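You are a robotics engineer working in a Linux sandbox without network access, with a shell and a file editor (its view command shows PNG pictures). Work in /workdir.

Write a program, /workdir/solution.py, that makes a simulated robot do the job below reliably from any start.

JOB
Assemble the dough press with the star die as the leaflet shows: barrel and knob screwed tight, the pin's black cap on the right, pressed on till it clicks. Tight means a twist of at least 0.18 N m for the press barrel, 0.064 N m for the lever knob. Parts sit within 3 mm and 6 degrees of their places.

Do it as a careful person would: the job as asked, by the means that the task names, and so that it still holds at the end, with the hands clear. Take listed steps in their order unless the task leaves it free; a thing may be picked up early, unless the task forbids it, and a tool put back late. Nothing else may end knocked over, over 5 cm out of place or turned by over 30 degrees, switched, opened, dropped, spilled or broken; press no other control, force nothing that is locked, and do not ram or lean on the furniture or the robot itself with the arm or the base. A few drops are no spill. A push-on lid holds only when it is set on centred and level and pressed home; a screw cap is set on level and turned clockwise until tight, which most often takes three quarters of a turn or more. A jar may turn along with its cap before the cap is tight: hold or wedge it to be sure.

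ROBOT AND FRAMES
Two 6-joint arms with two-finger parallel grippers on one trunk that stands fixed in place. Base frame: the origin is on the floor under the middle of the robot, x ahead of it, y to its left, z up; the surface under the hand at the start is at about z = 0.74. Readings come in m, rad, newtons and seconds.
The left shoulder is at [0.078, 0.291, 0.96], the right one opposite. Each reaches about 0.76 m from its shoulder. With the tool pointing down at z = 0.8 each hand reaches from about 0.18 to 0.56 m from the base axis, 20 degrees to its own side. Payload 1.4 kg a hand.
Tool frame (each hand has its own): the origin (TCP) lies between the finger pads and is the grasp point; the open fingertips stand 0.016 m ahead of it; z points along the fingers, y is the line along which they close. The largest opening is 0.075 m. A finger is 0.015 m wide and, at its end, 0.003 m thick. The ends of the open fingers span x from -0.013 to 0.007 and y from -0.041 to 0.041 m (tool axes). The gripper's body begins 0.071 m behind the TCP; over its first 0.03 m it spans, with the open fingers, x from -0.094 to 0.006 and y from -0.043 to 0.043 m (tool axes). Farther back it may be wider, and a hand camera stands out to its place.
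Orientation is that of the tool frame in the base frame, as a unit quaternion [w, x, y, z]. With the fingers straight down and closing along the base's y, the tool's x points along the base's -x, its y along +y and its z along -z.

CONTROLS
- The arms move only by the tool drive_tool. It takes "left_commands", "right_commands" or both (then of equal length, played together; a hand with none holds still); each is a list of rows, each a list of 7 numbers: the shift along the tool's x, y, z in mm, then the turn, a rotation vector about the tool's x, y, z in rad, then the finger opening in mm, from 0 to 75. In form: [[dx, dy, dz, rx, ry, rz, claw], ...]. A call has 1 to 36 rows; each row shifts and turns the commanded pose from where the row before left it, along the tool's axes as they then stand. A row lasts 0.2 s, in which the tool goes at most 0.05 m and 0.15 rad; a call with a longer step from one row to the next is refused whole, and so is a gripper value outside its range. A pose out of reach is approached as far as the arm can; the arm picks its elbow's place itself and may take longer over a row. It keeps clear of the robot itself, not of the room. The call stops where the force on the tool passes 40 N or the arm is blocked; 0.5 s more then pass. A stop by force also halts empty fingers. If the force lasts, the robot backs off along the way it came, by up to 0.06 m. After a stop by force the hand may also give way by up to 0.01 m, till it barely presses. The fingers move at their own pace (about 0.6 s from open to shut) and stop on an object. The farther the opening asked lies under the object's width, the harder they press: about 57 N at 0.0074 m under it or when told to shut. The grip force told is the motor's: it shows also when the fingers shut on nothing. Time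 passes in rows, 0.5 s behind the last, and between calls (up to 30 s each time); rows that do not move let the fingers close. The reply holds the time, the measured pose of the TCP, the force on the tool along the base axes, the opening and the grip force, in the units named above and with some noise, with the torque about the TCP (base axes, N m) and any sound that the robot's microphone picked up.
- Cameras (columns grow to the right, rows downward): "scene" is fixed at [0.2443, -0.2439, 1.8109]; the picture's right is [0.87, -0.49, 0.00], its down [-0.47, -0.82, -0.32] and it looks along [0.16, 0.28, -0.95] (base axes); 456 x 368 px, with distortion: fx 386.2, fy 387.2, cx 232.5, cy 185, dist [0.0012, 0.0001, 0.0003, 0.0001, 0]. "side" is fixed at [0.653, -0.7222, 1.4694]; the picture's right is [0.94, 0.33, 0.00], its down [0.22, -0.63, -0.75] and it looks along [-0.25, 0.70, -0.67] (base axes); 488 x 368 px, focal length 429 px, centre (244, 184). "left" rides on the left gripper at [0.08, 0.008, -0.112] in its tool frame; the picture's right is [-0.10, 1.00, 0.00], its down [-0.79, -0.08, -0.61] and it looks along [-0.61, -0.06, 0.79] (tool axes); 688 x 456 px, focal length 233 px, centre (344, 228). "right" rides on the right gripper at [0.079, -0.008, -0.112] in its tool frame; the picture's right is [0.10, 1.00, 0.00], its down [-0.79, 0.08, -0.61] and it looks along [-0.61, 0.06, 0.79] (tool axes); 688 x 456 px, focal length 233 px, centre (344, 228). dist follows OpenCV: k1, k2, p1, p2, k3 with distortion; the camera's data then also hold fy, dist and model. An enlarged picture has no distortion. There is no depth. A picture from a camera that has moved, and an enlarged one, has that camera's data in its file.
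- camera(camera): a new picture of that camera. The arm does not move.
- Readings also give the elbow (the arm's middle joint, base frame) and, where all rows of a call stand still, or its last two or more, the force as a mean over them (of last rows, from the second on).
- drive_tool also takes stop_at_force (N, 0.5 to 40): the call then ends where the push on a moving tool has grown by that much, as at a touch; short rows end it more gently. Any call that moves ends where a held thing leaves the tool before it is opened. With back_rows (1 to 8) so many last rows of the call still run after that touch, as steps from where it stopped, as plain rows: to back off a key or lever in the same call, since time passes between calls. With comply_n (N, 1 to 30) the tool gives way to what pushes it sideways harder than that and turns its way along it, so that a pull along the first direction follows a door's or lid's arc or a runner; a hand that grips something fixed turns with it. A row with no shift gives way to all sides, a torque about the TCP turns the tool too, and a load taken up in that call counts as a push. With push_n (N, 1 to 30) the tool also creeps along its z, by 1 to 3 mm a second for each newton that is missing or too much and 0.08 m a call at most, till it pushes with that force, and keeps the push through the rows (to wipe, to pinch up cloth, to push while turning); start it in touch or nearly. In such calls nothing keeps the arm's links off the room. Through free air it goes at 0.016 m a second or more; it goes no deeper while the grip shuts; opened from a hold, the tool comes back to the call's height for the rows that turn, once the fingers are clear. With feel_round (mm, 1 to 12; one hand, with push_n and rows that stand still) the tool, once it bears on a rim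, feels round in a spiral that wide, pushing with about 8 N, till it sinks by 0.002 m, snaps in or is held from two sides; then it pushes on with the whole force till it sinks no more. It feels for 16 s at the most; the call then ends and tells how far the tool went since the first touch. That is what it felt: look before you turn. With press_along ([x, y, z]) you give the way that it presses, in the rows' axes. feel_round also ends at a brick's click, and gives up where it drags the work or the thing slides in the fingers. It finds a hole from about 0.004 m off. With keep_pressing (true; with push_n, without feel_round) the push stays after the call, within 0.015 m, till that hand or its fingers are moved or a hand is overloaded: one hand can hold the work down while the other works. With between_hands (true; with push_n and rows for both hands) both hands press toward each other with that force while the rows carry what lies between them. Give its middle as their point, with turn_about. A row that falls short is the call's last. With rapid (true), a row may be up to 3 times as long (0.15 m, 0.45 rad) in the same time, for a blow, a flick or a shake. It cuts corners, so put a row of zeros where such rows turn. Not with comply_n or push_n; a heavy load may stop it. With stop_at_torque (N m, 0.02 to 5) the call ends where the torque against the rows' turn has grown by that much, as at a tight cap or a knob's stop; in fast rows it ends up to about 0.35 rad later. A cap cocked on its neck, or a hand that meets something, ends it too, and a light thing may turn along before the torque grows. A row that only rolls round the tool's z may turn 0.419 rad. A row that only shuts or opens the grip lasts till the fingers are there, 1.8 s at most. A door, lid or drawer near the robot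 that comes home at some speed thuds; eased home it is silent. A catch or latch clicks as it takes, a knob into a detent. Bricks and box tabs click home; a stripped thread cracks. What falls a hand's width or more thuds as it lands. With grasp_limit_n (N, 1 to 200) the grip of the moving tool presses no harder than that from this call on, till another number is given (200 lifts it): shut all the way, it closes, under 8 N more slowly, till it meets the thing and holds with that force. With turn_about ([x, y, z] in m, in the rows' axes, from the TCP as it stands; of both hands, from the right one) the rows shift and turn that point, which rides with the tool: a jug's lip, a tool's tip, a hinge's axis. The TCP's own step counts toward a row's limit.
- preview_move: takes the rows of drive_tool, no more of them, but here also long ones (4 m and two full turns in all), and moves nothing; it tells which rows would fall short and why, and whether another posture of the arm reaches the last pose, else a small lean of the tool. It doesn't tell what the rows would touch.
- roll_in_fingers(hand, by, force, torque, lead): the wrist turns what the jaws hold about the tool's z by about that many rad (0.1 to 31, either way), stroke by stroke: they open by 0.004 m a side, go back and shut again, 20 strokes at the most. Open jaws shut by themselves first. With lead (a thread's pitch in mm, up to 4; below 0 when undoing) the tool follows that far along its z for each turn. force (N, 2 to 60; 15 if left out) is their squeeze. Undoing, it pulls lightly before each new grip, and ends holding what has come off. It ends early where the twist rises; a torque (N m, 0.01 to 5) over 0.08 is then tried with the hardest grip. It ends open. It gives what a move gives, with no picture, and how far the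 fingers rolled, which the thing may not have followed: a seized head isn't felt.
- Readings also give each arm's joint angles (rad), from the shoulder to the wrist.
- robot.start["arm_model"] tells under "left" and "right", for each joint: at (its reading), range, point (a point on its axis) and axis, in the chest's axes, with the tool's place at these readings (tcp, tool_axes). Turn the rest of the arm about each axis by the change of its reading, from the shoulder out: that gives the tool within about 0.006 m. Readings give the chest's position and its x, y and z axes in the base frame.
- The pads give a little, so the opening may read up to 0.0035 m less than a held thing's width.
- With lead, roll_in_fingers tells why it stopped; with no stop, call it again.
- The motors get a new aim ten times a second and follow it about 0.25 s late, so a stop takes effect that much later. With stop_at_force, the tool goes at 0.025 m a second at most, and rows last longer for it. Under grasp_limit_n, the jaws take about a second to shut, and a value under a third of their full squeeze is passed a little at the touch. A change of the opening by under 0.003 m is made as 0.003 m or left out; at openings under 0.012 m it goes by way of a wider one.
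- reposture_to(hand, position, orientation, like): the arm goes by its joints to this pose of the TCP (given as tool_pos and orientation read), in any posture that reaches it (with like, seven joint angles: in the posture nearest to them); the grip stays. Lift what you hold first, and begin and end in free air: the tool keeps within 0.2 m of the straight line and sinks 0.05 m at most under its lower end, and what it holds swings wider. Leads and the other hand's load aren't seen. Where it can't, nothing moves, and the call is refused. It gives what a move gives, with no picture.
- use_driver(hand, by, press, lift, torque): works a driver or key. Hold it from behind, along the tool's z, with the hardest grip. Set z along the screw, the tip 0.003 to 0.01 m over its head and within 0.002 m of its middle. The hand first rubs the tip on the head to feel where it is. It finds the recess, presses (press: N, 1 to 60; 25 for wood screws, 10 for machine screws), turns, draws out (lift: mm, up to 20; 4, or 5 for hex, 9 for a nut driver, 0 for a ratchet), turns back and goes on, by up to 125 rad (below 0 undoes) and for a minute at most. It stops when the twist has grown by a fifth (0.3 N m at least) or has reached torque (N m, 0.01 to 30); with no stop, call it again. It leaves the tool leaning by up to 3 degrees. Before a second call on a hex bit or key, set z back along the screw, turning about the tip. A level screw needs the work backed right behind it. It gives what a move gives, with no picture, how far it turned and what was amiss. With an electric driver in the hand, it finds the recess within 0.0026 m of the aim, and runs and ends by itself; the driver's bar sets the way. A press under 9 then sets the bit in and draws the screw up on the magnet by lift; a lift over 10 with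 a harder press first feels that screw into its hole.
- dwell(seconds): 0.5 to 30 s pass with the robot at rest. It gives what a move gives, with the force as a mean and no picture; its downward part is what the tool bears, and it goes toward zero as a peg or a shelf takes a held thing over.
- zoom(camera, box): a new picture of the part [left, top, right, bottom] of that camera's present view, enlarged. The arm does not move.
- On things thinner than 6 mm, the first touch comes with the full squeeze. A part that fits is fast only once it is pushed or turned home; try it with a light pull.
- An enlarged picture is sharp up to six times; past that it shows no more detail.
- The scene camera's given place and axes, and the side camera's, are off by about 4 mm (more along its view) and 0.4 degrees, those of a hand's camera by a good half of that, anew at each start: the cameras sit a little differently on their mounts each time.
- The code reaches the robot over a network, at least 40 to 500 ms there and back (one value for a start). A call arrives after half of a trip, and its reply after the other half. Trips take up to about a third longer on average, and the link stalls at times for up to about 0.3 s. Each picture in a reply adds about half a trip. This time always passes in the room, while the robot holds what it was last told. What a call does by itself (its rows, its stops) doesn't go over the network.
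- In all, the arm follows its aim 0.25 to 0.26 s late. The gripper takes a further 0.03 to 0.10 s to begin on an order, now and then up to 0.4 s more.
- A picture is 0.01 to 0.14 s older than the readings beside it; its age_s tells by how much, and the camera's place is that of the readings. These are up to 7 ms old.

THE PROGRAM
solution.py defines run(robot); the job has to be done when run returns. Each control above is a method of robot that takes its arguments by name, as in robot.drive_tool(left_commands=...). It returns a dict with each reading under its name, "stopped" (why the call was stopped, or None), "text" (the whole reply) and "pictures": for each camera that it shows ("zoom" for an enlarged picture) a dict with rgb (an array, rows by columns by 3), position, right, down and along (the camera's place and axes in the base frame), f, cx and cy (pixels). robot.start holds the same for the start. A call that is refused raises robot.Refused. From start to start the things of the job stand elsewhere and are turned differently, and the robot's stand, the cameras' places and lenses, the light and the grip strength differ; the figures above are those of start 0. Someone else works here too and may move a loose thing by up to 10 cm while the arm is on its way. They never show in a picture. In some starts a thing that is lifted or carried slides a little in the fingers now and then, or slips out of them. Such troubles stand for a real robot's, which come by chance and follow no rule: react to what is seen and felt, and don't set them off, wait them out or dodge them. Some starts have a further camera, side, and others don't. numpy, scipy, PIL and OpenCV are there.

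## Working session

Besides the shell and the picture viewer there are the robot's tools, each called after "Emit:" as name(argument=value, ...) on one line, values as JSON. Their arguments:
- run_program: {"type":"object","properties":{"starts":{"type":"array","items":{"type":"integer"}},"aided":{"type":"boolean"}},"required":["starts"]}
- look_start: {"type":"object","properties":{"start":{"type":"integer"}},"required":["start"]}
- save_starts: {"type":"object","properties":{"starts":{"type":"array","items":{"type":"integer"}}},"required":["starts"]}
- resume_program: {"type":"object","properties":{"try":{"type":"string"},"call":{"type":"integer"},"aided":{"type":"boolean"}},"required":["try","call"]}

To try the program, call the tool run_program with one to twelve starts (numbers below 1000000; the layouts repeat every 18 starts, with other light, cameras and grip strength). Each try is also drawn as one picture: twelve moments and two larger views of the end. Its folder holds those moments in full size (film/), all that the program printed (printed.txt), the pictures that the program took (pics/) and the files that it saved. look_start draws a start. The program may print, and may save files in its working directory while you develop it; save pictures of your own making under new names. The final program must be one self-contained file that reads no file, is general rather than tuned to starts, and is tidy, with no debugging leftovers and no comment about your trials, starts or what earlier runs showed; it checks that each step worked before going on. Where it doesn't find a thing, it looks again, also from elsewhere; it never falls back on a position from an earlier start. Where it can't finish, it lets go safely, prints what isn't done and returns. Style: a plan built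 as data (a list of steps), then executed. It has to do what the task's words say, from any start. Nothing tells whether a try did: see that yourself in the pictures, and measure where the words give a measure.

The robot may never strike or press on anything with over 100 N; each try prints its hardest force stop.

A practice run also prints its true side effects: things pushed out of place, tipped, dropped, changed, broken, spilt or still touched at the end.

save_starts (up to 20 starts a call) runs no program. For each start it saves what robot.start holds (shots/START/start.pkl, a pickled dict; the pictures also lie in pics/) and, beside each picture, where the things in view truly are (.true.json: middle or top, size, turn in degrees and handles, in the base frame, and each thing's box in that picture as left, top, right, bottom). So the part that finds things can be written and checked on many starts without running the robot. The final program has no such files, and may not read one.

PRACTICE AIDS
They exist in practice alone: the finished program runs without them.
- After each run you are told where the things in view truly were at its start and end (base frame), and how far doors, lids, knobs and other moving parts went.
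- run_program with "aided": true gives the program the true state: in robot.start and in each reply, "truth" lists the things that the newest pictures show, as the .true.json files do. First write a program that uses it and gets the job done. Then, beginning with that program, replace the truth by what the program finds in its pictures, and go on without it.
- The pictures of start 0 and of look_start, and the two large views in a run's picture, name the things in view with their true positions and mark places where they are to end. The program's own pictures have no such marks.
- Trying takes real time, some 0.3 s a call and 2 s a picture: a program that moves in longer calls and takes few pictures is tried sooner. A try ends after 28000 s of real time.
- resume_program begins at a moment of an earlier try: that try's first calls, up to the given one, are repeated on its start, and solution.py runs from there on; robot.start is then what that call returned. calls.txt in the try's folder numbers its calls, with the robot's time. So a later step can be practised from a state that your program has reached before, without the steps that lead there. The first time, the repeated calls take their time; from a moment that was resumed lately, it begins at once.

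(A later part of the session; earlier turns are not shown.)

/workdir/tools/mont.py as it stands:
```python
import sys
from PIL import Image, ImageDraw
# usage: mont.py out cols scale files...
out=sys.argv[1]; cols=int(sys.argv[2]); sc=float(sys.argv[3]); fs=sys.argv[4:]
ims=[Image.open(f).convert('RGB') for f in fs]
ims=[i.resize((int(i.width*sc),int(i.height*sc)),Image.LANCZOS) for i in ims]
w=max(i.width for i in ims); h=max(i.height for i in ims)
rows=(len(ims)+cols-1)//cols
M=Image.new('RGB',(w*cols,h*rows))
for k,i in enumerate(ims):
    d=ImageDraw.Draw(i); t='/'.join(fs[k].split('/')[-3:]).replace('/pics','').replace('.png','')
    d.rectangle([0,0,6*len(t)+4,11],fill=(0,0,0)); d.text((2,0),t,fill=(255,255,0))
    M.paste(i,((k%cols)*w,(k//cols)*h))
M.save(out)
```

Emit:
run_program(starts=[0,1,6], aided=true)

```text
start 0: the program ran to its end; ended at 4 s after 10 calls; force stops 0; side effects: none; picture: runs/003_start0/film.png
truly, at the start (base frame, m): press stand middle [0.488, 0.072, 0.837], turned -90.0 degrees; catch dish middle [0.634, 0.193, 0.751], turned 121.0 degrees; star die middle [0.325, -0.003, 0.747], turned 147.0 degrees; press piston middle [0.591, -0.231, 0.777], turned -70.0 degrees; press lever middle [0.308, 0.255, 0.756], turned 178.0 degrees; pivot pin middle [0.418, 0.215, 0.78], turned 63.0 degrees; press barrel middle [0.585, -0.085, 0.766], turned 24.0 degrees; pin cap middle [0.438, -0.214, 0.749], turned -80.0 degrees; lever knob middle [0.456, -0.069, 0.757], turned 126.0 degrees; salt dough tub middle [0.358, -0.38, 0.771], turned -78.0 degrees; pin block middle [0.418, 0.215, 0.762], turned -117.0 degrees; brown carton left bottom flap middle [0.323, -0.565, 0.748], turned to 0.0 degrees (shut 90.0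, open 0.0); brown carton front bottom flap middle [0.319, -0.595, 0.742], turned to 0.0 degrees (shut 90.0, open 0.0); brown carton left wall middle [0.403, -0.565, 0.748], turned to 2.0 degrees (shut 90.0, open 0.0); play colour box middle [0.483, -0.375, 0.765], turned -97.0 degrees; brown carton middle [0.403, -0.595, 0.742], turned -90.0 degrees
truly, at the end (base frame, m): press stand middle [0.488, 0.072, 0.837], turned -90.0 degrees; catch dish middle [0.634, 0.193, 0.751], turned 121.0 degrees; star die middle [0.325, -0.003, 0.747], turned 147.0 degrees; press piston middle [0.591, -0.231, 0.777], turned -70.0 degrees; press lever middle [0.308, 0.255, 0.756], turned 178.0 degrees; pivot pin middle [0.418, 0.215, 0.78], turned 63.0 degrees; press barrel middle [0.585, -0.085, 0.766], turned 24.0 degrees; pin cap middle [0.438, -0.214, 0.749], turned -80.0 degrees; lever knob middle [0.456, -0.069, 0.757], turned 126.0 degrees; salt dough tub middle [0.358, -0.38, 0.771], turned -78.0 degrees; pin block middle [0.418, 0.215, 0.762], turned -117.0 degrees; brown carton left bottom flap middle [0.323, -0.565, 0.748], turned to 0.0 degrees (shut 90.0, open 0.0); brown carton front bottom flap middle [0.319, -0.595, 0.742], turned to 0.0 degrees (shut 90.0, open 0.0); brown carton left wall middle [0.403, -0.565, 0.748], turned to 2.0 degrees (shut 90.0, open 0.0); play colour box middle [0.483, -0.375, 0.765], turned -97.0 degrees; brown carton middle [0.403, -0.595, 0.742], turned -90.0 degrees
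truly, parts that move: brown carton left bottom flap turns from 90 (shut) to 0 (open) degrees: 0 at the start, 0 to 0 on the way, 0 at the end; brown carton front bottom flap turns from 90 (shut) to 0 (open) degrees: 0 at the start, 0 to 0 on the way, 0 at the end; brown carton left wall turns from 90 (shut) to 0 (open) degrees: 2 at the start, 2 to 2 on the way, 2 at the end
n {'position': array([ 0.653 , -0.7222,  1.4694]), 'right': array([0.9438, 0.3304, 0.    ]), 'down': array([ 0.2198, -0.6277, -0.7468]), 'along': array([-0.2468,  0.7048, -0.6651]), 'f': 2547.3, 'cx': -236.8, 'cy': 433.3, 'age_s': 0.097} 2.7703263759613037
[270, 203, 352, 265] 5.93 times; it has an f, cx and cy of its own {'position': array([ 0.653 , -0.7222,  1.4694]), 'right': array([0.9438, 0.3304, 0.    ]), 'down': array([ 0.2198, -0.6277, -0.7468]), 'along': array([-0.2468,  0.7048, -0.6651]), 'f': 2547.3, 'cx': -153.7, 'cy': -112.8, 'age_s': 0.098} 3.641249656677246
[257, 254, 339, 316] 5.93 times; it has an f, cx and cy of its own {'position': array([ 0.653 , -0.7222,  1.4694]), 'right': array([0.9438, 0.3304, 0.    ]), 'down': array([ 0.2198, -0.6277, -0.7468]), 'along': array([-0.2468,  0.7048, -0.6651]), 'f': 2547.3, 'cx': -76.5, 'cy': -415.5, 'age_s': 0.089} 4.440960884094238
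[173, 159, 256, 221] 5.88 times; it has an f, cx and cy of its own {'position': array([ 0.653 , -0.7222,  1.4694]), 'right': array([0.9438, 0.3304, 0.    ]), 'down': array([ 0.2198, -0.6277, -0.7468]), 'along': array([-0.2468,  0.7048, -0.6651]), 'f': 2523.2, 'cx': 417.4, 'cy': 148.7, 'age_s': 0.081} 5.293692350387573
[201, 99, 284, 161] 5.88 times; it has an f, cx and cy of its own {'position': array([ 0.653 , -0.7222,  1.4694]), 'right': array([0.9438, 0.3304, 0.    ]), 'down': array([ 0.2198, -0.6277, -0.7468]), 'along': array([-0.2468,  0.7048, -0.6651]), 'f': 2523.2, 'cx': 252.8, 'cy': 501.5, 'age_s': 0.072} 6.192772150039673
[234, 112, 316, 174] 5.93 times; it has an f, cx and cy of its own {'position': array([ 0.653 , -0.7222,  1.4694]), 'right': array([0.9438, 0.3304, 0.    ]), 'down': array([ 0.2198, -0.6277, -0.7468]), 'along': array([-0.2468,  0.7048, -0.6651]), 'f': 2547.3, 'cx': 60.0, 'cy': 427.4, 'age_s': 0.064} 7.104308128356934
[311, 136, 393, 198] 5.93 times; it has an f, cx and cy of its own {'position': array([ 0.653 , -0.7222,  1.4694]), 'right': array([0.9438, 0.3304, 0.    ]), 'down': array([ 0.2198, -0.6277, -0.7468]), 'along': array([-0.2468,  0.7048, -0.6651]), 'f': 2547.3, 'cx': -397.0, 'cy': 284.9, 'age_s': 0.112} 7.881590366363525
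[186, 235, 268, 297] 5.93 times; it has an f, cx and cy of its own {'position': array([ 0.653 , -0.7222,  1.4694]), 'right': array([0.9438, 0.3304, 0.    ]), 'down': array([ 0.2198, -0.6277, -0.7468]), 'along': array([-0.2468,  0.7048, -0.6651]), 'f': 2547.3, 'cx': 344.9, 'cy': -302.7, 'age_s': 0.103} 8.855001449584961

start 1: the program ran to its end; ended at 3 s after 10 calls; force stops 0; side effects: none; picture: runs/003_start1/film.png
truly, at the start (base frame, m): press stand middle [0.475, 0.033, 0.837], turned 99.0 degrees; catch dish middle [0.369, 0.203, 0.751], turned -66.0 degrees; star die middle [0.374, -0.11, 0.747], turned -88.0 degrees; press piston middle [0.279, -0.129, 0.777], turned -38.0 degrees; press lever middle [0.538, 0.266, 0.756], turned 66.0 degrees; pivot pin middle [0.526, 0.178, 0.78], turned 108.0 degrees; press barrel middle [0.596, -0.103, 0.766], turned -134.0 degrees; pin cap middle [0.547, -0.211, 0.749], turned 101.0 degrees; lever knob middle [0.437, -0.109, 0.757], turned -138.0 degrees; salt dough tub middle [0.358, -0.43, 0.771], turned -78.0 degrees; brown carton left bottom flap middle [0.323, -0.615, 0.748], turned to 0.0 degrees (shut 90.0, open 0.0); brown carton front bottom flap middle [0.319, -0.645, 0.742], turned to 0.0 degrees (shut 90.0, open 0.0); play colour box middle [0.483, -0.425, 0.765], turned -97.0 degrees; brown carton left wall middle [0.403, -0.615, 0.748], turned to 2.0 degrees (shut 90.0, open 0.0); pin block middle [0.526, 0.178, 0.762], turned -72.0 degrees; noodle die middle [0.328, -0.2, 0.747], turned 90.0 degrees
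truly, at the end (base frame, m): press stand middle [0.475, 0.033, 0.837], turned 99.0 degrees; catch dish middle [0.369, 0.203, 0.751], turned -66.0 degrees; star die middle [0.374, -0.11, 0.747], turned -88.0 degrees; press piston middle [0.279, -0.129, 0.777], turned -38.0 degrees; press lever middle [0.538, 0.266, 0.756], turned 66.0 degrees; pivot pin middle [0.526, 0.178, 0.78], turned 108.0 degrees; press barrel middle [0.596, -0.103, 0.766], turned -134.0 degrees; pin cap middle [0.547, -0.211, 0.749], turned 101.0 degrees; lever knob middle [0.437, -0.109, 0.757], turned -138.0 degrees; salt dough tub middle [0.358, -0.43, 0.771], turned -78.0 degrees; brown carton left bottom flap middle [0.323, -0.615, 0.748], turned to 0.0 degrees (shut 90.0, open 0.0); brown carton front bottom flap middle [0.319, -0.645, 0.742], turned to 0.0 degrees (shut 90.0, open 0.0); play colour box middle [0.483, -0.425, 0.765], turned -97.0 degrees; brown carton left wall middle [0.403, -0.615, 0.748], turned to 2.0 degrees (shut 90.0, open 0.0); pin block middle [0.526, 0.178, 0.762], turned -72.0 degrees; noodle die middle [0.328, -0.2, 0.747], turned 90.0 degrees
truly, parts that move: brown carton left bottom flap turns from 90 (shut) to 0 (open) degrees: 0 at the start, 0 to 0 on the way, 0 at the end; brown carton front bottom flap turns from 90 (shut) to 0 (open) degrees: 0 at the start, 0 to 0 on the way, 0 at the end; brown carton left wall turns from 90 (shut) to 0 (open) degrees: 2 at the start, 2 to 2 on the way, 2 at the end
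its own {'position': array([ 0.5949, -1.0147,  1.6989]), 'right': array([0.9875, 0.1577, 0.    ]), 'down': array([ 0.1024, -0.641 , -0.7607]), 'along': array([-0.1199,  0.7512, -0.6491]), 'f': 3000.6, 'cx': 321.2, 'cy': 362.1, 'age_s': 0.032} 2.604705810546875
[259, 202, 341, 264] 5.94 times; it has an f, cx and cy of its own {'position': array([ 0.5949, -1.0147,  1.6989]), 'right': array([0.9875, 0.1577, 0.    ]), 'down': array([ 0.1024, -0.641 , -0.7607]), 'along': array([-0.1199,  0.7512, -0.6491]), 'f': 3000.6, 'cx': -88.4, 'cy': -106.8, 'age_s': 0.046} 3.300001382827759
[135, 192, 218, 254] 5.88 times; it has an f, cx and cy of its own {'position': array([ 0.5949, -1.0147,  1.6989]), 'right': array([0.9875, 0.1577, 0.    ]), 'down': array([ 0.1024, -0.641 , -0.7607]), 'along': array([-0.1199,  0.7512, -0.6491]), 'f': 2972.3, 'cx': 640.9, 'cy': -45.3, 'age_s': 0.043} 4.079094409942627
[174, 199, 256, 261] 5.94 times; it has an f, cx and cy of its own {'position': array([ 0.5949, -1.0147,  1.6989]), 'right': array([0.9875, 0.1577, 0.    ]), 'down': array([ 0.1024, -0.641 , -0.7607]), 'along': array([-0.1199,  0.7512, -0.6491]), 'f': 3000.6, 'cx': 416.1, 'cy': -89.0, 'age_s': 0.028} 5.027947664260864
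[249, 117, 331, 179] 5.94 times; it has an f, cx and cy of its own {'position': array([ 0.5949, -1.0147,  1.6989]), 'right': array([0.9875, 0.1577, 0.    ]), 'down': array([ 0.1024, -0.641 , -0.7607]), 'along': array([-0.1199,  0.7512, -0.6491]), 'f': 3000.6, 'cx': -29.0, 'cy': 397.7, 'age_s': 0.028} 5.726423501968384
[243, 133, 325, 195] 5.94 times; it has an f, cx and cy of its own {'position': array([ 0.5949, -1.0147,  1.6989]), 'right': array([0.9875, 0.1577, 0.    ]), 'down': array([ 0.1024, -0.641 , -0.7607]), 'along': array([-0.1199,  0.7512, -0.6491]), 'f': 3000.6, 'cx': 6.6, 'cy': 302.7, 'age_s': 0.029} 6.510375261306763
[192, 126, 275, 188] 5.88 times; it has an f, cx and cy of its own {'position': array([ 0.5949, -1.0147,  1.6989]), 'right': array([0.9875, 0.1577, 0.    ]), 'down': array([ 0.1024, -0.641 , -0.7607]), 'along': array([-0.1199,  0.7512, -0.6491]), 'f': 2972.3, 'cx': 305.7, 'cy': 342.7, 'age_s': 0.04} 7.227117538452148
[235, 236, 317, 298] 5.94 times; it has an f, cx and cy of its own {'position': array([ 0.5949, -1.0147,  1.6989]), 'right': array([0.9875, 0.1577, 0.    ]), 'down': array([ 0.1024, -0.641 , -0.7607]), 'along': array([-0.1199,  0.7512, -0.6491]), 'f': 3000.6, 'cx': 54.1, 'cy': -308.6, 'age_s': 0.017} 7.9752726554870605

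start 6: the program ran to its end; ended at 1 s after 10 calls; force stops 0; side effects: none; picture: runs/003_start6/film.png
truly, at the start (base frame, m): press stand middle [0.607, 0.071, 0.837], turned -8.0 degrees; catch dish middle [0.379, 0.309, 0.751], turned -139.0 degrees; star die middle [0.426, 0.034, 0.747], turned -83.0 degrees; press piston middle [0.455, -0.086, 0.777], turned -39.0 degrees; press lever middle [0.533, 0.272, 0.756], turned -60.0 degrees; pivot pin middle [0.443, 0.152, 0.78], turned 107.0 degrees; press barrel middle [0.587, -0.157, 0.766], turned -179.0 degrees; pin cap middle [0.444, -0.229, 0.749], turned 132.0 degrees; lever knob middle [0.454, -0.175, 0.757], turned 73.0 degrees; salt dough tub middle [0.408, -0.43, 0.771], turned -78.0 degrees; pin block middle [0.443, 0.152, 0.762], turned -73.0 degrees; brown carton left bottom flap middle [0.373, -0.615, 0.748], turned to 0.0 degrees (shut 90.0, open 0.0); door lever middle [0.138, 0.472, 1.021], turned to -0.0 degrees (shut 0.0, open 40.0); brown carton front bottom flap middle [0.369, -0.645, 0.742], turned to 0.0 degrees (shut 90.0, open 0.0); brown carton left wall middle [0.453, -0.615, 0.748], turned to 2.0 degrees (shut 90.0, open 0.0); play colour box middle [0.533, -0.425, 0.765], turned -97.0 degrees
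truly, at the end (base frame, m): press stand middle [0.607, 0.071, 0.837], turned -8.0 degrees; catch dish middle [0.379, 0.309, 0.751], turned -139.0 degrees; star die middle [0.426, 0.034, 0.747], turned -83.0 degrees; press piston middle [0.455, -0.086, 0.777], turned -39.0 degrees; press lever middle [0.533, 0.272, 0.756], turned -60.0 degrees; pivot pin middle [0.443, 0.152, 0.78], turned 107.0 degrees; press barrel middle [0.587, -0.157, 0.766], turned -179.0 degrees; pin cap middle [0.444, -0.229, 0.749], turned 132.0 degrees; lever knob middle [0.454, -0.175, 0.757], turned 73.0 degrees; salt dough tub middle [0.408, -0.43, 0.771], turned -78.0 degrees; pin block middle [0.443, 0.152, 0.762], turned -73.0 degrees; brown carton left bottom flap middle [0.373, -0.615, 0.748], turned to 0.0 degrees (shut 90.0, open 0.0); door lever middle [0.138, 0.472, 1.021], turned to -0.0 degrees (shut 0.0, open 40.0); brown carton front bottom flap middle [0.369, -0.645, 0.742], turned to 0.0 degrees (shut 90.0, open 0.0); brown carton left wall middle [0.453, -0.615, 0.748], turned to 2.0 degrees (shut 90.0, open 0.0); play colour box middle [0.533, -0.425, 0.765], turned -97.0 degrees
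truly, parts that move: brown carton left bottom flap turns from 90 (shut) to 0 (open) degrees: 0 at the start, 0 to 0 on the way, 0 at the end; door lever turns from 0 (shut) to 40 (open) degrees: -0 at the start, -0 to -0 on the way, -0 at the end; brown carton front bottom flap turns from 90 (shut) to 0 (open) degrees: 0 at the start, 0 to 0 on the way, 0 at the end; brown carton left wall turns from 90 (shut) to 0 (open) degrees: 2 at the start, 2 to 2 on the way, 2 at the end
its own {'position': array([ 0.591 , -1.0811,  2.2267]), 'right': array([0.9909, 0.1342, 0.    ]), 'down': array([ 0.1061, -0.783 , -0.6129]), 'along': array([-0.0823,  0.6073, -0.7902]), 'f': 3000.6, 'cx': -76.5, 'cy': 433.3, 'age_s': 0.107} 2.3039584159851074
[238, 203, 320, 265] 5.94 times; it has an f, cx and cy of its own {'position': array([ 0.591 , -1.0811,  2.2267]), 'right': array([0.9909, 0.1342, 0.    ]), 'down': array([ 0.1061, -0.783 , -0.6129]), 'along': array([-0.0823,  0.6073, -0.7902]), 'f': 3000.6, 'cx': 36.3, 'cy': -112.8, 'age_s': 0.114} 2.929614543914795
[202, 180, 284, 242] 5.94 times; it has an f, cx and cy of its own {'position': array([ 0.591 , -1.0811,  2.2267]), 'right': array([0.9909, 0.1342, 0.    ]), 'down': array([ 0.1061, -0.783 , -0.6129]), 'along': array([-0.0823,  0.6073, -0.7902]), 'f': 3000.6, 'cx': 249.9, 'cy': 23.7, 'age_s': 0.122} 3.607665777206421
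[199, 157, 281, 219] 5.94 times; it has an f, cx and cy of its own {'position': array([ 0.591 , -1.0811,  2.2267]), 'right': array([0.9909, 0.1342, 0.    ]), 'down': array([ 0.1061, -0.783 , -0.6129]), 'along': array([-0.0823,  0.6073, -0.7902]), 'f': 3000.6, 'cx': 267.7, 'cy': 160.3, 'age_s': 0.119} 4.164931535720825
[234, 111, 316, 173] 5.94 times; it has an f, cx and cy of its own {'position': array([ 0.591 , -1.0811,  2.2267]), 'right': array([0.9909, 0.1342, 0.    ]), 'down': array([ 0.1061, -0.783 , -0.6129]), 'along': array([-0.0823,  0.6073, -0.7902]), 'f': 3000.6, 'cx': 60.0, 'cy': 433.3, 'age_s': 0.06} 4.758688688278198
[207, 130, 290, 192] 5.88 times; it has an f, cx and cy of its own {'position': array([ 0.591 , -1.0811,  2.2267]), 'right': array([0.9909, 0.1342, 0.    ]), 'down': array([ 0.1061, -0.783 , -0.6129]), 'along': array([-0.0823,  0.6073, -0.7902]), 'f': 2972.3, 'cx': 217.5, 'cy': 319.2, 'age_s': 0.087} 5.414186477661133
[197, 101, 279, 163] 5.94 times; it has an f, cx and cy of its own {'position': array([ 0.591 , -1.0811,  2.2267]), 'right': array([0.9909, 0.1342, 0.    ]), 'down': array([ 0.1061, -0.783 , -0.6129]), 'along': array([-0.0823,  0.6073, -0.7902]), 'f': 3000.6, 'cx': 279.6, 'cy': 492.6, 'age_s': 0.094} 5.9434449672698975
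[193, 219, 275, 281] 5.94 times; it has an f, cx and cy of its own {'position': array([ 0.591 , -1.0811,  2.2267]), 'right': array([0.9909, 0.1342, 0.    ]), 'down': array([ 0.1061, -0.783 , -0.6129]), 'along': array([-0.0823,  0.6073, -0.7902]), 'f': 3000.6, 'cx': 303.4, 'cy': -207.7, 'age_s': 0.102} 6.45436429977417
```

```bash
cd /workdir; ls runs
```

```text
002_start0
003_start0
003_start1
003_start6
```

```bash
cd /workdir && head -c 900 runs/003_start0/printed.txt; python3 tools/mont.py view/a.png 3 1.0 runs/003_start0/pics/00{1,2,3,4,5,6,7,8,9}_zoom.png; python3 tools/mont.py view/b.png 3 1.0 runs/003_start6/pics/00{1,2,3}_zoom.png runs/003_start1/pics/00{2,3,4,7}_zoom.png runs/003_start6/pics/00{4,7}_zoom.png
```

```text
/workdir/runs/003_start0 2
{'scene': {'position': array([ 0.2443, -0.2439,  1.8109]), 'right': array([ 0.8708, -0.4916,  0.    ]), 'down': array([-0.4658, -0.825 , -0.3199]), 'along': array([ 0.1573,  0.2786, -0.9474]), 'f': 386.2, 'cx': 232.5, 'cy': 185.0, 'fy': 387.2, 'dist': array([0.0012, 0.0001, 0.0003, 0.0001, 0.    ]), 'model': 'radial', 'age_s': 0.116}, 'right': {'position': array([ 0.197 , -0.4492,  1.1056]), 'right': array([-0.0928,  0.9956, -0.0133]), 'down': array([0.785 , 0.0814, 0.6141]), 'along': array([ 0.6125,  0.0465, -0.7891]), 'f': 233.0, 'cx': 344.0, 'cy': 228.0, 'age_s': 0.043}, 'left': {'position': array([0.2107, 0.1705, 1.1088]), 'right': array([ 0.1042,  0.9946, -0.0099]), 'down': array([ 0.7828, -0.0758,  0.6176]), 'along': array([ 0.6134, -0.0721, -0.7865]), 'f': 233.0, 'cx': 344.0, 'cy': 228.0, 'age_s': 0.026}, 'side': {'position': array([ 0.653 , -0.7222,  1.
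```

View /workdir/view/a.png

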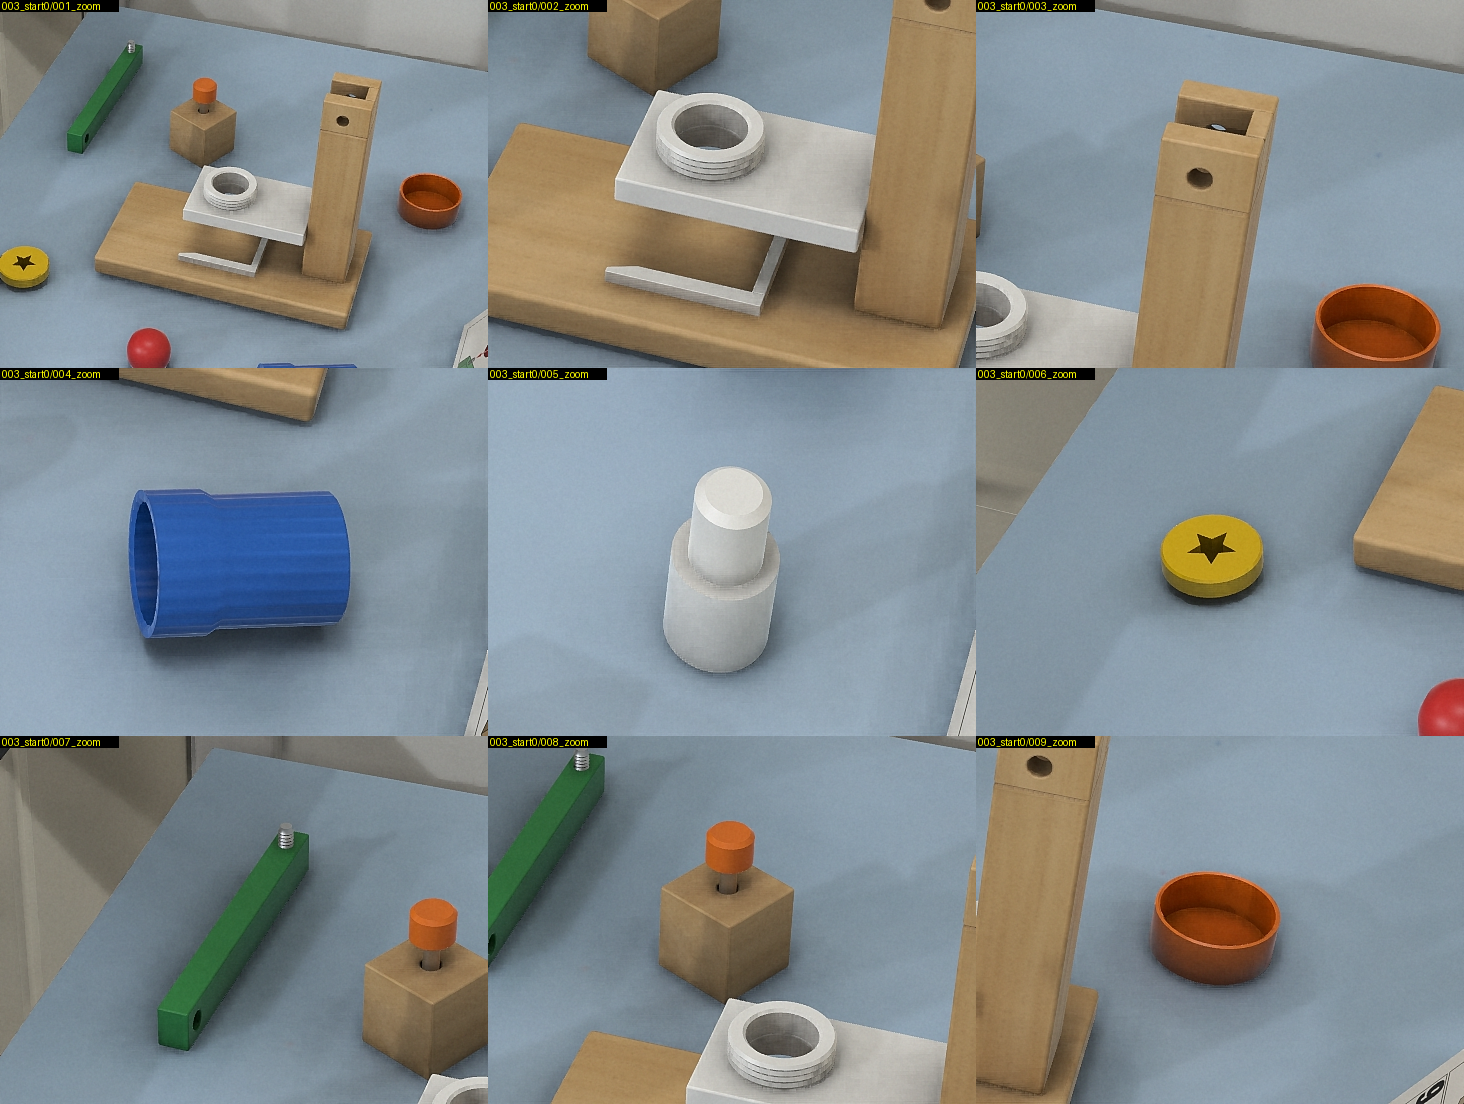

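View /workdir/view/b.png

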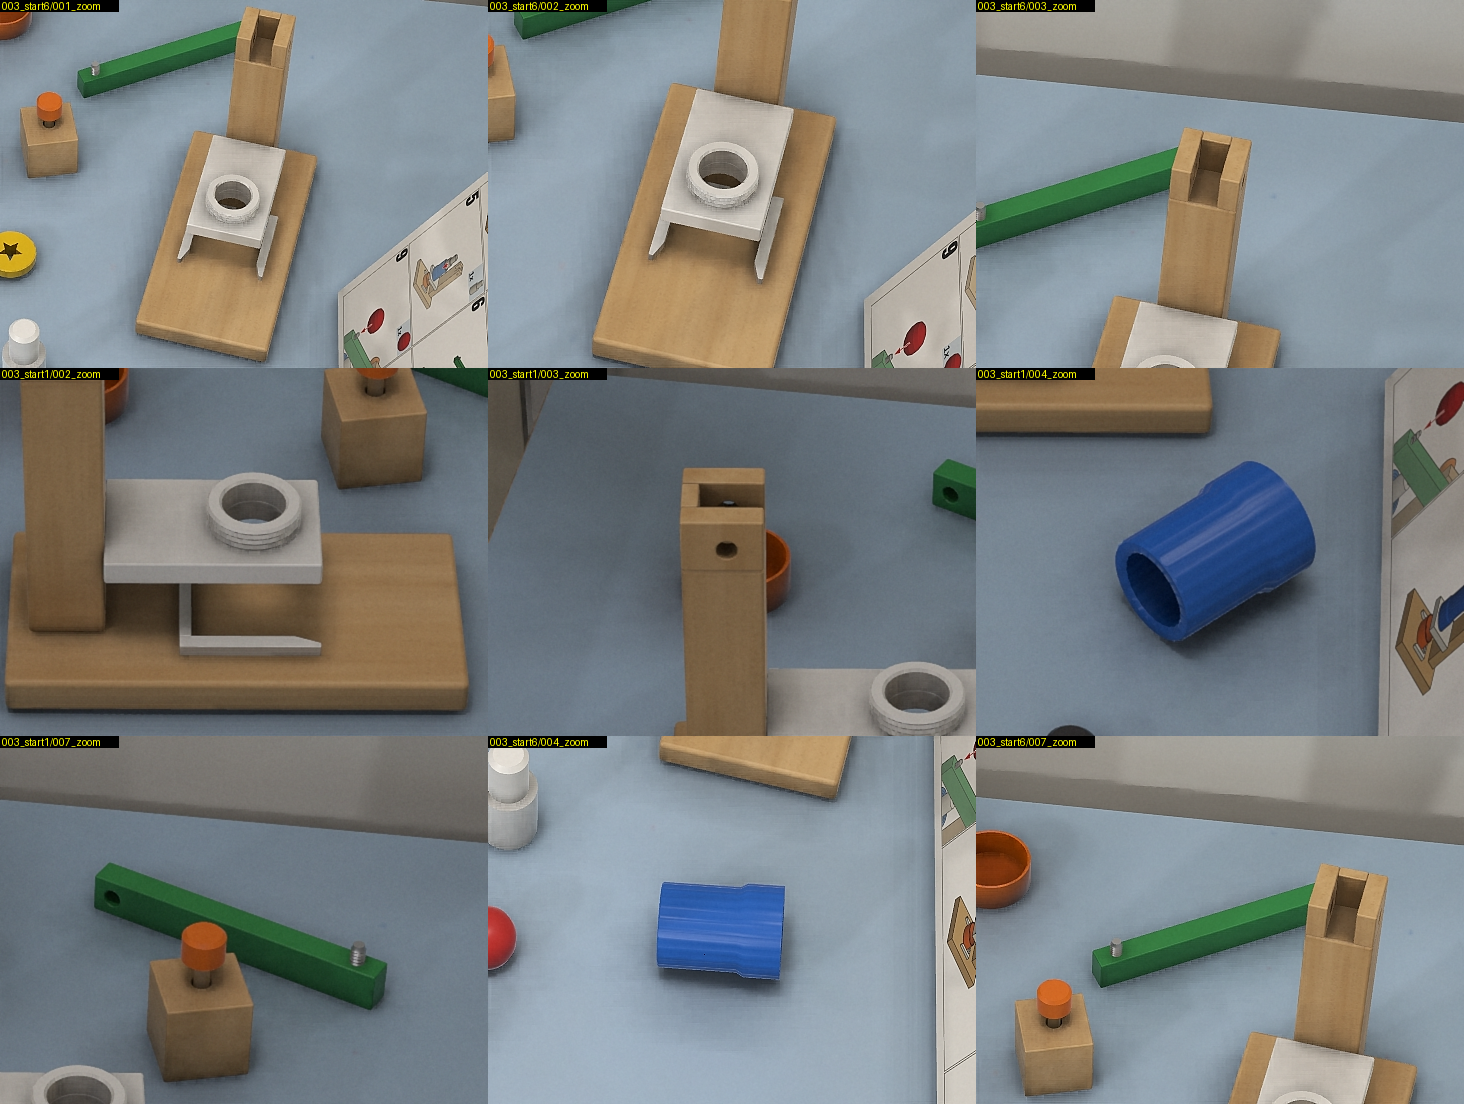

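```bash
cd /workdir && cat > solution.py <<'EOF'
import numpy as np, os, time, pickle
from scipy.spatial.transform import Rotation as Rot
LOG=open('log.txt','w')
def log(*a): print(*a,file=LOG,flush=True)
def show(tag,r,h='left'):
    q=r[h+'_orientation']; R=Rot.from_quat([q[1],q[2],q[3],q[0]])
    e=(R*Rot.from_quat([0,1,0,0]).inv()).as_rotvec(degrees=True)
    log(tag,'t',r['time_s'],np.round(np.array(r[h+'_tool_pos'])*1000,1),np.round(e,1),'F',r[h+'_force'],r[h+'_torque'],r[h+'_joint angles'],r[h+'_finger_gap'],r['stopped'],list(r['pictures']))
def run(robot):
    show('start',robot.start)
    def d(rows,**k):
        t=time.time()
        r=robot.drive_tool(left_commands=rows,**k); show(f'{rows[0]}x{len(rows)} {k} {time.time()-t:.1f}s',r); return r
    r=d([[0,0,0,0,0,0,75]]); log(r['text']); log({k:v for k,v in r.items() if k not in('truth','pictures','text')})
    d([[0,0,0,0,0,0,75]])
    d([[0,0,30,0,0,0,75]]*2)
    d([[0,0,0,0,0,0,75]])
    d([[0,0,0,0,0,0,75]])
    show('dwell',robot.dwell(seconds=2))
    for i in range(6): d([[-1,0,0,0,0,0,75]])
    for i in range(6): d([[1,0,0,0,0,0,75]])
    for i in range(5): d([[0,1,0,0,0,0,75]])
    for i in range(5): d([[0,-1,0,0,0,0,75]])
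    for i in range(5): d([[0,0,1,0,0,0,75]])
    for i in range(6): d([[0,0,-1,0,0,0,75]])
    d([[0,25,0,0,0,0,75]]*4)
    d([[-25,0,0,0,0,0,75]]*6)
    d([[25,0,0,0,0,0,75]]*6)
    d([[0,0,0,0,0,0.1,40]]*8)
    d([[0,0,0,0,0,-0.1,0]]*8)
    r=robot.preview_move(left_commands=[[-400,0,0,0,0,0,75]]); log(r['text'])
    r=robot.camera(camera='left'); log(r['text']); log(list(r))
    r=robot.zoom(camera='left',box=[200,100,488,300]); log(r['text'], r['pictures']['zoom']['rgb'].shape, list(r))
EOF
```

```text
(no output)
```

Emit:
run_program(starts=[0])

```text
start 0: the program ran to its end; ended at 51 s after 47 calls; force stops 0; side effects: none; picture: runs/004_start0/film.png
truly, at the start (base frame, m): press stand middle [0.488, 0.072, 0.837], turned -90.0 degrees; catch dish middle [0.634, 0.193, 0.751], turned 121.0 degrees; star die middle [0.325, -0.003, 0.747], turned 147.0 degrees; press piston middle [0.591, -0.231, 0.777], turned -70.0 degrees; press lever middle [0.308, 0.255, 0.756], turned 178.0 degrees; pivot pin middle [0.418, 0.215, 0.78], turned 63.0 degrees; press barrel middle [0.585, -0.085, 0.766], turned 24.0 degrees; pin cap middle [0.438, -0.214, 0.749], turned -80.0 degrees; lever knob middle [0.456, -0.069, 0.757], turned 126.0 degrees; salt dough tub middle [0.358, -0.38, 0.771], turned -78.0 degrees; pin block middle [0.418, 0.215, 0.762], turned -117.0 degrees; brown carton left bottom flap middle [0.323, -0.565, 0.748], turned to 0.0 degrees (shut 90.0, open 0.0); brown carton front bottom flap middle [0.319, -0.595, 0.742], turned to 0.0 degrees (shut 90.0, open 0.0); brown carton left wall middle [0.403, -0.565, 0.748], turned to 2.0 degrees (shut 90.0, open 0.0); play colour box middle [0.483, -0.375, 0.765], turned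 -97.0 degrees; brown carton middle [0.403, -0.595, 0.742], turned -90.0 degrees
truly, at the end (base frame, m): press stand middle [0.488, 0.072, 0.837], turned -90.0 degrees; catch dish middle [0.634, 0.193, 0.751], turned 121.0 degrees; star die middle [0.325, -0.003, 0.747], turned 147.0 degrees; press piston middle [0.591, -0.231, 0.777], turned -70.0 degrees; press lever middle [0.308, 0.255, 0.756], turned 178.0 degrees; pivot pin middle [0.418, 0.215, 0.78], turned 63.0 degrees; press barrel middle [0.585, -0.085, 0.766], turned 24.0 degrees; pin cap middle [0.438, -0.214, 0.749], turned -80.0 degrees; lever knob middle [0.456, -0.069, 0.757], turned 126.0 degrees; pin block middle [0.418, 0.215, 0.762], turned -117.0 degrees; salt dough tub middle [0.358, -0.38, 0.771], turned -78.0 degrees; brown carton left bottom flap middle [0.323, -0.565, 0.748], turned to 0.0 degrees (shut 90.0, open 0.0); brown carton front bottom flap middle [0.319, -0.595, 0.742], turned to 0.0 degrees (shut 90.0, open 0.0); brown carton left wall middle [0.403, -0.565, 0.748], turned to 2.0 degrees (shut 90.0, open 0.0); play colour box middle [0.483, -0.375, 0.765], turned -97.0 degrees; door lever middle [0.089, 0.522, 1.021], turned to -0.0 degrees (shut 0.0, open 40.0)
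truly, parts that move: brown carton left bottom flap turns from 90 (shut) to 0 (open) degrees: 0 at the start, 0 to 0 on the way, 0 at the end; brown carton front bottom flap turns from 90 (shut) to 0 (open) degrees: 0 at the start, 0 to 0 on the way, 0 at the end; brown carton left wall turns from 90 (shut) to 0 (open) degrees: 2 at the start, 2 to 2 on the way, 2 at the end; door lever turns from 0 (shut) to 40 (open) degrees: -0 at the start, -0 to -0 on the way, -0 at the end
```

```bash
cd /workdir && cat runs/004_start0/log.txt | cut -c1-260; ls runs/004_start0/pics | head; tail -5 runs/004_start0/calls.txt
```

```text
start t 0.0 [291.3 161.8 996.8] [-0.6 -0.3 -0.3] F [0.0, -0.7, -0.1] [0.04, 0.02, -0.02] [0.463, 0.129, 0.0, 1.62, 1.382, 1.564, 0.457] 0.075 None ['scene', 'right', 'left', 'side']
[0, 0, 0, 0, 0, 0, 75]x1 {} 1.0s t 0.9 [291.3 161.8 996.9] [-0.6 -0.3 -0.3] F [0.4, 0.1, -0.3] [-0.02, -0.01, 0.03] [0.461, 0.129, 0.0, 1.62, 1.382, 1.562, 0.457] 0.075 None []
time_s: 0.9
left_tool_pos: [0.2913, 0.1618, 0.9969]
left_orientation: [0.003, 0.003, 1.0, -0.005]
left_force: [0.4, 0.1, -0.3]
left_mean force: [0.03, -0.1, -0.1]
left_torque: [-0.02, -0.01, 0.03]
left_finger_gap: 0.075
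left_grasp_force: 0.0
left_joint angles: [0.461, 0.129, 0.0, 1.62, 1.382, 1.562, 0.457]
left_elbow: [0.108, 0.2762, 1.2219]
right_tool_pos: [0.2774, -0.4433, 0.9935]
right_orientation: [0.002, 0.002, 1.0, -0.007]
right_force: [-0.2, 0.2, -0.2]
right_mean force: [-0.08, -0.11, 0.27]
right_torque: [0.02, 0.01, 0.01]
right_finger_gap: 0.075
right_grasp_force: 0.0
right_joint angles: [-0.496, 0.091, 0.0, 1.676, 1.365, 1.581, -0.494]
right_elbow: [0.099, -0.3211, 1.2229]
left joints allow a turn about the tool's z of: [2.618, -1.571]
chest position: [0.0001, -0.0, 0.96]
chest axes: [[1.0, 0.0, 0.0], [0.0, 1.0, 0.0], [0.0, 0.0, 1.0]]
{'stopped': None, 'time_s': 0.9, 'left_tool_pos': [0.2913, 0.1618, 0.9969], 'left_orientation': [0.003, 0.003, 1.0, -0.005], 'left_force': [0.4, 0.1, -0.3], 'left_mean force': [0.03, -0.1, -0.1], 'left_torque': [-0.02, -0.01, 0.03], 'left_finger_gap': 0.075, '
[0, 0, 0, 0, 0, 0, 75]x1 {} 1.0s t 1.9 [291.3 161.8 996.9] [-0.6 -0.3 -0.3] F [0.7, -0.7, 0.0] [0.02, 0.01, 0.04] [0.461, 0.129, 0.0, 1.62, 1.382, 1.562, 0.457] 0.075 None []
[0, 0, 30, 0, 0, 0, 75]x2 {} 1.3s t 3.0 [293.9 160.7 940.6] [-1.  -1.  -0.1] F [0.0, -0.2, 0.2] [0.0, 0.01, 0.04] [0.461, 0.138, 0.0, 1.833, 1.148, 1.564, 0.457] 0.075 None []
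[0, 0, 0, 0, 0, 0, 75]x1 {} 0.8s t 4.0 [293.8 160.8 940.6] [-1.  -1.  -0.1] F [0.1, -0.1, 0.7] [-0.04, 0.04, 0.01] [0.461, 0.138, 0.0, 1.833, 1.148, 1.564, 0.457] 0.075 None []
[0, 0, 0, 0, 0, 0, 75]x1 {} 1.0s t 4.9 [293.7 160.9 940.5] [-1.  -1.  -0.1] F [0.1, 0.1, 0.5] [0.01, 0.01, -0.01] [0.461, 0.138, 0.0, 1.833, 1.148, 1.564, 0.457] 0.075 None []
dwell t 7.7 [293.6 161.  940.3] [-1.  -1.  -0.1] F [-0.4, 0.1, 0.2] [-0.01, -0.03, 0.0] [0.461, 0.138, 0.0, 1.833, 1.148, 1.564, 0.457] 0.075 None []
[-1, 0, 0, 0, 0, 0, 75]x1 {} 1.6s t 8.7 [293.8 161.8 939.8] [-0.9 -0.8 -0.1] F [-0.6, -0.3, 0.4] [0.0, 0.02, 0.04] [0.457, 0.14, 0.0, 1.833, 1.15, 1.564, 0.456] 0.075 None []
[-1, 0, 0, 0, 0, 0, 75]x1 {} 1.1s t 9.6 [293.7 162.  937.9] [-0.7 -0.3 -0.1] F [-0.7, 0.6, 0.2] [0.02, 0.02, 0.0] [0.457, 0.148, 0.0, 1.833, 1.148, 1.564, 0.456] 0.075 None []
[-1, 0, 0, 0, 0, 0, 75]x1 {} 0.9s t 10.6 [293.5 161.7 937.5] [-0.6 -0.3 -0.2] F [-1.4, 0.5, 0.4] [-0.01, 0.0, 0.04] [0.459, 0.15, 0.0, 1.833, 1.148, 1.564, 0.456] 0.075 None []
[-1, 0, 0, 0, 0, 0, 75]x1 {} 1.0s t 11.6 [293.5 161.7 937.5] [-0.6 -0.3 -0.2] F [-0.7, -0.1, -1.0] [0.02, 0.03, 0.05] [0.459, 0.15, 0.0, 1.833, 1.148, 1.564, 0.456] 0.075 None []
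[-1, 0, 0, 0, 0, 0, 75]x1 {} 1.0s t 12.5 [293.7 161.9 936.3] [-0.5 -0.1 -0.1] F [-1.0, 0.1, -0.8] [0.0, -0.02, 0.06] [0.457, 0.154, 0.0, 1.833, 1.15, 1.564, 0.456] 0.075 None []
[-1, 0, 0, 0, 0, 0, 75]x1 {} 0.9s t 13.5 [294.9 161.3 936.7] [-0.6 -0.2 -0.1] F [-1.1, 1.0, -0.1] [-0.01, 0.0, 0.06] [0.457, 0.157, 0.0, 1.827, 1.15, 1.564, 0.456] 0.075 None []
[1, 0, 0, 0, 0, 0, 75]x1 {} 1.5s t 14.5 [294.8 160.9 936.9] [-0.6 -0.2 -0.2] F [-1.1, 1.2, 0.3] [-0.04, 0.0, -0.02] [0.459, 0.157, 0.0, 1.827, 1.15, 1.564, 0.456] 0.075 None []
[1, 0, 0, 0, 0, 0, 75]x1 {} 0.9s t 15.4 [294.8 160.9 936.9] [-0.6 -0.2 -0.2] F [-0.4, 0.1, -0.1] [-0.01, -0.02, 0.01] [0.459, 0.157, 0.0, 1.827, 1.15, 1.564, 0.456] 0.075 None []
[1, 0, 0, 0, 0, 0, 75]x1 {} 1.0s t 16.4 [294.5 160.7 937. ] [-0.6 -0.2 -0.2] F [0.1, -0.5, -0.5] [-0.02, 0.03, -0.03] [0.461, 0.155, 0.0, 1.827, 1.15, 1.564, 0.456] 0.075 None []
[1, 0, 0, 0, 0, 0, 75]x1 {} 0.9s t 17.4 [294.2 160.3 936.7] [-0.6 -0.2 -0.3] F [0.3, 0.4, 0.3] [0.0, 0.0, 0.0] [0.463, 0.155, 0.0, 1.829, 1.148, 1.562, 0.457] 0.075 None []
[1, 0, 0, 0, 0, 0, 75]x1 {} 0.9s t 18.3 [294.1 160.4 936.7] [-0.6 -0.2 -0.3] F [0.9, -0.2, 0.8] [0.02, 0.07, -0.02] [0.463, 0.155, 0.0, 1.829, 1.148, 1.562, 0.457] 0.075 None []
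[1, 0, 0, 0, 0, 0, 75]x1 {} 0.9s t 19.3 [292.9 160.6 936. ] [-0.5  0.  -0.3] F [1.2, -0.5, -0.1] [-0.01, 0.0, -0.01] [0.463, 0.155, 0.0, 1.833, 1.148, 1.562, 0.457] 0.075 None []
[0, 1, 0, 0, 0, 0, 75]x1 {} 1.3s t 20.2 [292.9 161.1 936.1] [-0.5  0.  -0.3] F [1.0, -0.3, 0.8] [0.03, -0.02, -0.02] [0.461, 0.155, 0.0, 1.833, 1.15, 1.562, 0.457] 0.075 None []
[0, 1, 0, 0, 0, 0, 75]x1 {} 0.9s t 21.2 [292.3 162.  935.9] [-0.5  0.1 -0.2] F [0.6, -0.5, 0.6] [0.03, 0.03, -0.01] [0.459, 0.154, 0.0, 1.836, 1.15, 1.564, 0.456] 0.075 None []
[0, 1, 0, 0, 0, 0, 75]x1 {} 1.0s t 22.2 [291.7 163.  935.6] [-0.5  0.1 -0.1] F [0.9, -0.4, 1.0] [-0.02, 0.04, 0.02] [0.457, 0.15, 0.0, 1.84, 1.15, 1.564, 0.456] 0.075 None []
[0, 1, 0, 0, 0, 0, 75]x1 {} 1.1s t 23.1 [292.5 164.7 935.6] [-0.5  0.2 -0.1] F [0.5, -0.4, -0.8] [0.02, 0.0, 0.02] [0.452, 0.15, 0.0, 1.841, 1.15, 1.564, 0.45] 0.075 None []
[0, 1, 0, 0, 0, 0, 75]x1 {} 1.0s t 24.1 [292.  164.8 935.4] [-0.5  0.2 -0.1] F [1.7, -1.5, 0.3] [0.03, 0.04, 0.02] [0.452, 0.15, 0.0, 1.843, 1.15, 1.564, 0.45] 0.075 None []
[0, -1, 0, 0, 0, 0, 75]x1 {} 0.8s t 25.1 [291.5 164.7 935.2] [-0.3  0.3 -0.1] F [0.6, -0.5, 0.2] [0.01, 0.03, 0.03] [0.452, 0.15, 0.0, 1.843, 1.15, 1.564, 0.45] 0.075 None []
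[0, -1, 0, 0, 0, 0, 75]x1 {} 1.5s t 26.1 [291.  164.3 935.2] [-0.3  0.3 -0.3] F [0.5, -0.8, 0.1] [0.0, -0.01, 0.0] [0.456, 0.15, 0.0, 1.843, 1.15, 1.564, 0.45] 0.075 None []
[0, -1, 0, 0, 0, 0, 75]x1 {} 0.9s t 27.1 [290.9 163.6 935.1] [-0.3  0.3 -0.3] F [0.2, 0.8, 0.0] [-0.03, 0.0, 0.0] [0.457, 0.15, 0.0, 1.843, 1.15, 1.564, 0.452] 0.075 None []
[0, -1, 0, 0, 0, 0, 75]x1 {} 1.0s t 28.1 [290.8 163.  935.3] [-0.5  0.3 -0.3] F [0.2, 0.5, -0.5] [0.03, 0.01, 0.01] [0.459, 0.15, 0.0, 1.843, 1.15, 1.564, 0.452] 0.075 None []
[0, -1, 0, 0, 0, 0, 75]x1 {} 0.9s t 29.1 [290.7 162.2 935.1] [-0.5  0.2 -0.3] F [0.2, -0.4, 0.1] [-0.03, 0.02, -0.03] [0.463, 0.15, 0.0, 1.843, 1.148, 1.562, 0.454] 0.075 None []
[0, 0, 1, 0, 0, 0, 75]x1 {} 0.9s t 30.0 [291.3 162.1 935. ] [-0.5  0.1 -0.3] F [0.1, -0.2, 0.4] [0.01, 0.02, -0.01] [0.461, 0.15, 0.0, 1.843, 1.147, 1.562, 0.454] 0.075 None []
[0, 0, 1, 0, 0, 0, 75]x1 {} 0.9s t 31.0 [292.1 162.  934.6] [-0.6 -0.1 -0.3] F [1.0, 0.0, 0.0] [0.0, 0.02, -0.02] [0.461, 0.15, 0.0, 1.845, 1.141, 1.562, 0.454] 0.075 None []
[0, 0, 1, 0, 0, 0, 75]x1 {} 1.4s t 32.0 [292.1 161.7 934.6] [-0.6 -0.2 -0.3] F [1.4, 0.0, -0.1] [0.02, 0.03, -0.01] [0.461, 0.15, 0.0, 1.845, 1.141, 1.562, 0.454] 0.075 None []
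[0, 0, 1, 0, 0, 0, 75]x1 {} 1.0s t 32.9 [292.8 161.5 934.2] [-0.6 -0.3 -0.5] F [0.3, -0.4, -0.4] [0.02, -0.01, 0.01] [0.461, 0.15, 0.0, 1.847, 1.136, 1.562, 0.454] 0.075 None []
[0, 0, 1, 0, 0, 0, 75]x1 {} 1.0s t 33.9 [292.3 161.4 933.2] [-0.6 -0.2 -0.5] F [-0.2, -0.7, 0.9] [-0.02, -0.01, 0.0] [0.461, 0.15, 0.0, 1.848, 1.134, 1.562, 0.454] 0.075 None []
[0, 0, -1, 0, 0, 0, 75]x1 {} 1.0s t 34.9 [292.3 161.4 933.2] [-0.6 -0.2 -0.5] F [0.6, -0.4, 0.3] [0.0, 0.01, 0.05] [0.461, 0.15, 0.0, 1.85, 1.134, 1.562, 0.454] 0.075 None []
[0, 0, -1, 0, 0, 0, 75]x1 {} 1.0s t 35.8 [292.  161.4 933.2] [-0.6 -0.2 -0.5] F [0.3, -0.7, 0.0] [0.01, -0.01, -0.02] [0.463, 0.15, 0.0, 1.848, 1.136, 1.562, 0.454] 0.075 None []
[0, 0, -1, 0, 0, 0, 75]x1 {} 1.0s t 36.8 [291.9 161.4 933.3] [-0.6 -0.1 -0.5] F [-0.5, -0.7, -0.6] [0.0, 0.0, 0.01] [0.463, 0.15, 0.0, 1.848, 1.136, 1.562, 0.454] 0.075 None []
[0, 0, -1, 0, 0, 0, 75]x1 {} 1.4s t 37.8 [291.9 161.6 933.6] [-0.6 -0.1 -0.5] F [-0.1, 0.2, -0.5] [0.0, -0.02, 0.02] [0.463, 0.15, 0.0, 1.848, 1.136, 1.562, 0.454] 0.075 None []
[0, 0, -1, 0, 0, 0, 75]x1 {} 1.0s t 38.7 [291.5 161.8 933.8] [-0.5  0.  -0.5] F [-0.3, 0.5, -0.4] [0.01, 0.0, -0.03] [0.463, 0.15, 0.0, 1.848, 1.14, 1.562, 0.454] 0.075 None []
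[0, 0, -1, 0, 0, 0, 75]x1 {} 1.0s t 39.7 [290.7 162.1 934.3] [-0.5  0.1 -0.5] F [-1.0, 0.0, -0.5] [0.02, -0.01, -0.02] [0.463, 0.15, 0.0, 1.847, 1.143, 1.562, 0.454] 0.075 None []
[0, 25, 0, 0, 0, 0, 75]x4 {} 1.7s t 41.3 [292.6 260.  937.4] [-0.1  0.  -0.2] F [1.1, -0.8, -0.2] [0.0, 0.01, -0.03] [0.143, 0.044, 0.0, 1.951, 1.147, 1.569, 0.14] 0.075 None []
[-25, 0, 0, 0, 0, 0, 75]x6 {} 2.6s t 43.2 [441.1 261.2 940. ] [-0.2 -1.  -0.1] F [-1.6, -0.2, -0.6] [0.02, -0.03, 0.01] [0.091, 0.606, 0.0, 1.189, 1.328, 1.569, 0.089] 0.075 None []
[25, 0, 0, 0, 0, 0, 75]x6 {} 2.4s t 45.2 [294.  263.3 938.2] [-0.1  0.2 -0.5] F [1.8, 0.2, -0.1] [0.01, -0.01, 0.0] [0.131, 0.049, 0.0, 1.943, 1.154, 1.569, 0.124] 0.075 None []
[0, 0, 0, 0, 0, 0.1, 40]x8 {} 2.4s t 47.6 [291.8 261.4 935.9] [ -0.4  -0.1 -45.5] F [0.7, 0.5, -0.3] [0.02, 0.02, 0.02] [0.257, 0.016, 0.0, 1.986, 1.14, 1.564, -0.538] 0.0399 None []
[0, 0, 0, 0, 0, -0.1, 0]x8 {} 2.5s t 49.9 [290.4 260.8 936.6] [-0.5 -0.3 -1.3] F [-0.7, 0.1, -0.6] [-0.02, 0.0, 0.0] [0.141, 0.031, 0.0, 1.967, 1.138, 1.564, 0.122] 0.0 None []
left hand would fall short: row 1 (row 1: joint 4 at its end (1 is at the shoulder); short by 0.202 m and 0.0 rad; no clear posture reaches the last pose from here)
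taken
['stopped', 'text', 'taken', 'pictures']
2.28 times; it has an f, cx and cy of its own (456, 688, 3) ['stopped', 'text', '2.28 times; it has an f, cx and cy of its own', 'pictures']
000_left.json
000_left.png
000_right.json
000_right.png
000_scene.json
000_scene.png
000_side.json
000_side.png
054_left.json
054_left.png
43 47.6 s drive_tool
44 49.9 s drive_tool
45 50.2 s preview_move
46 50.4 s camera
47 50.8 s zoom
```

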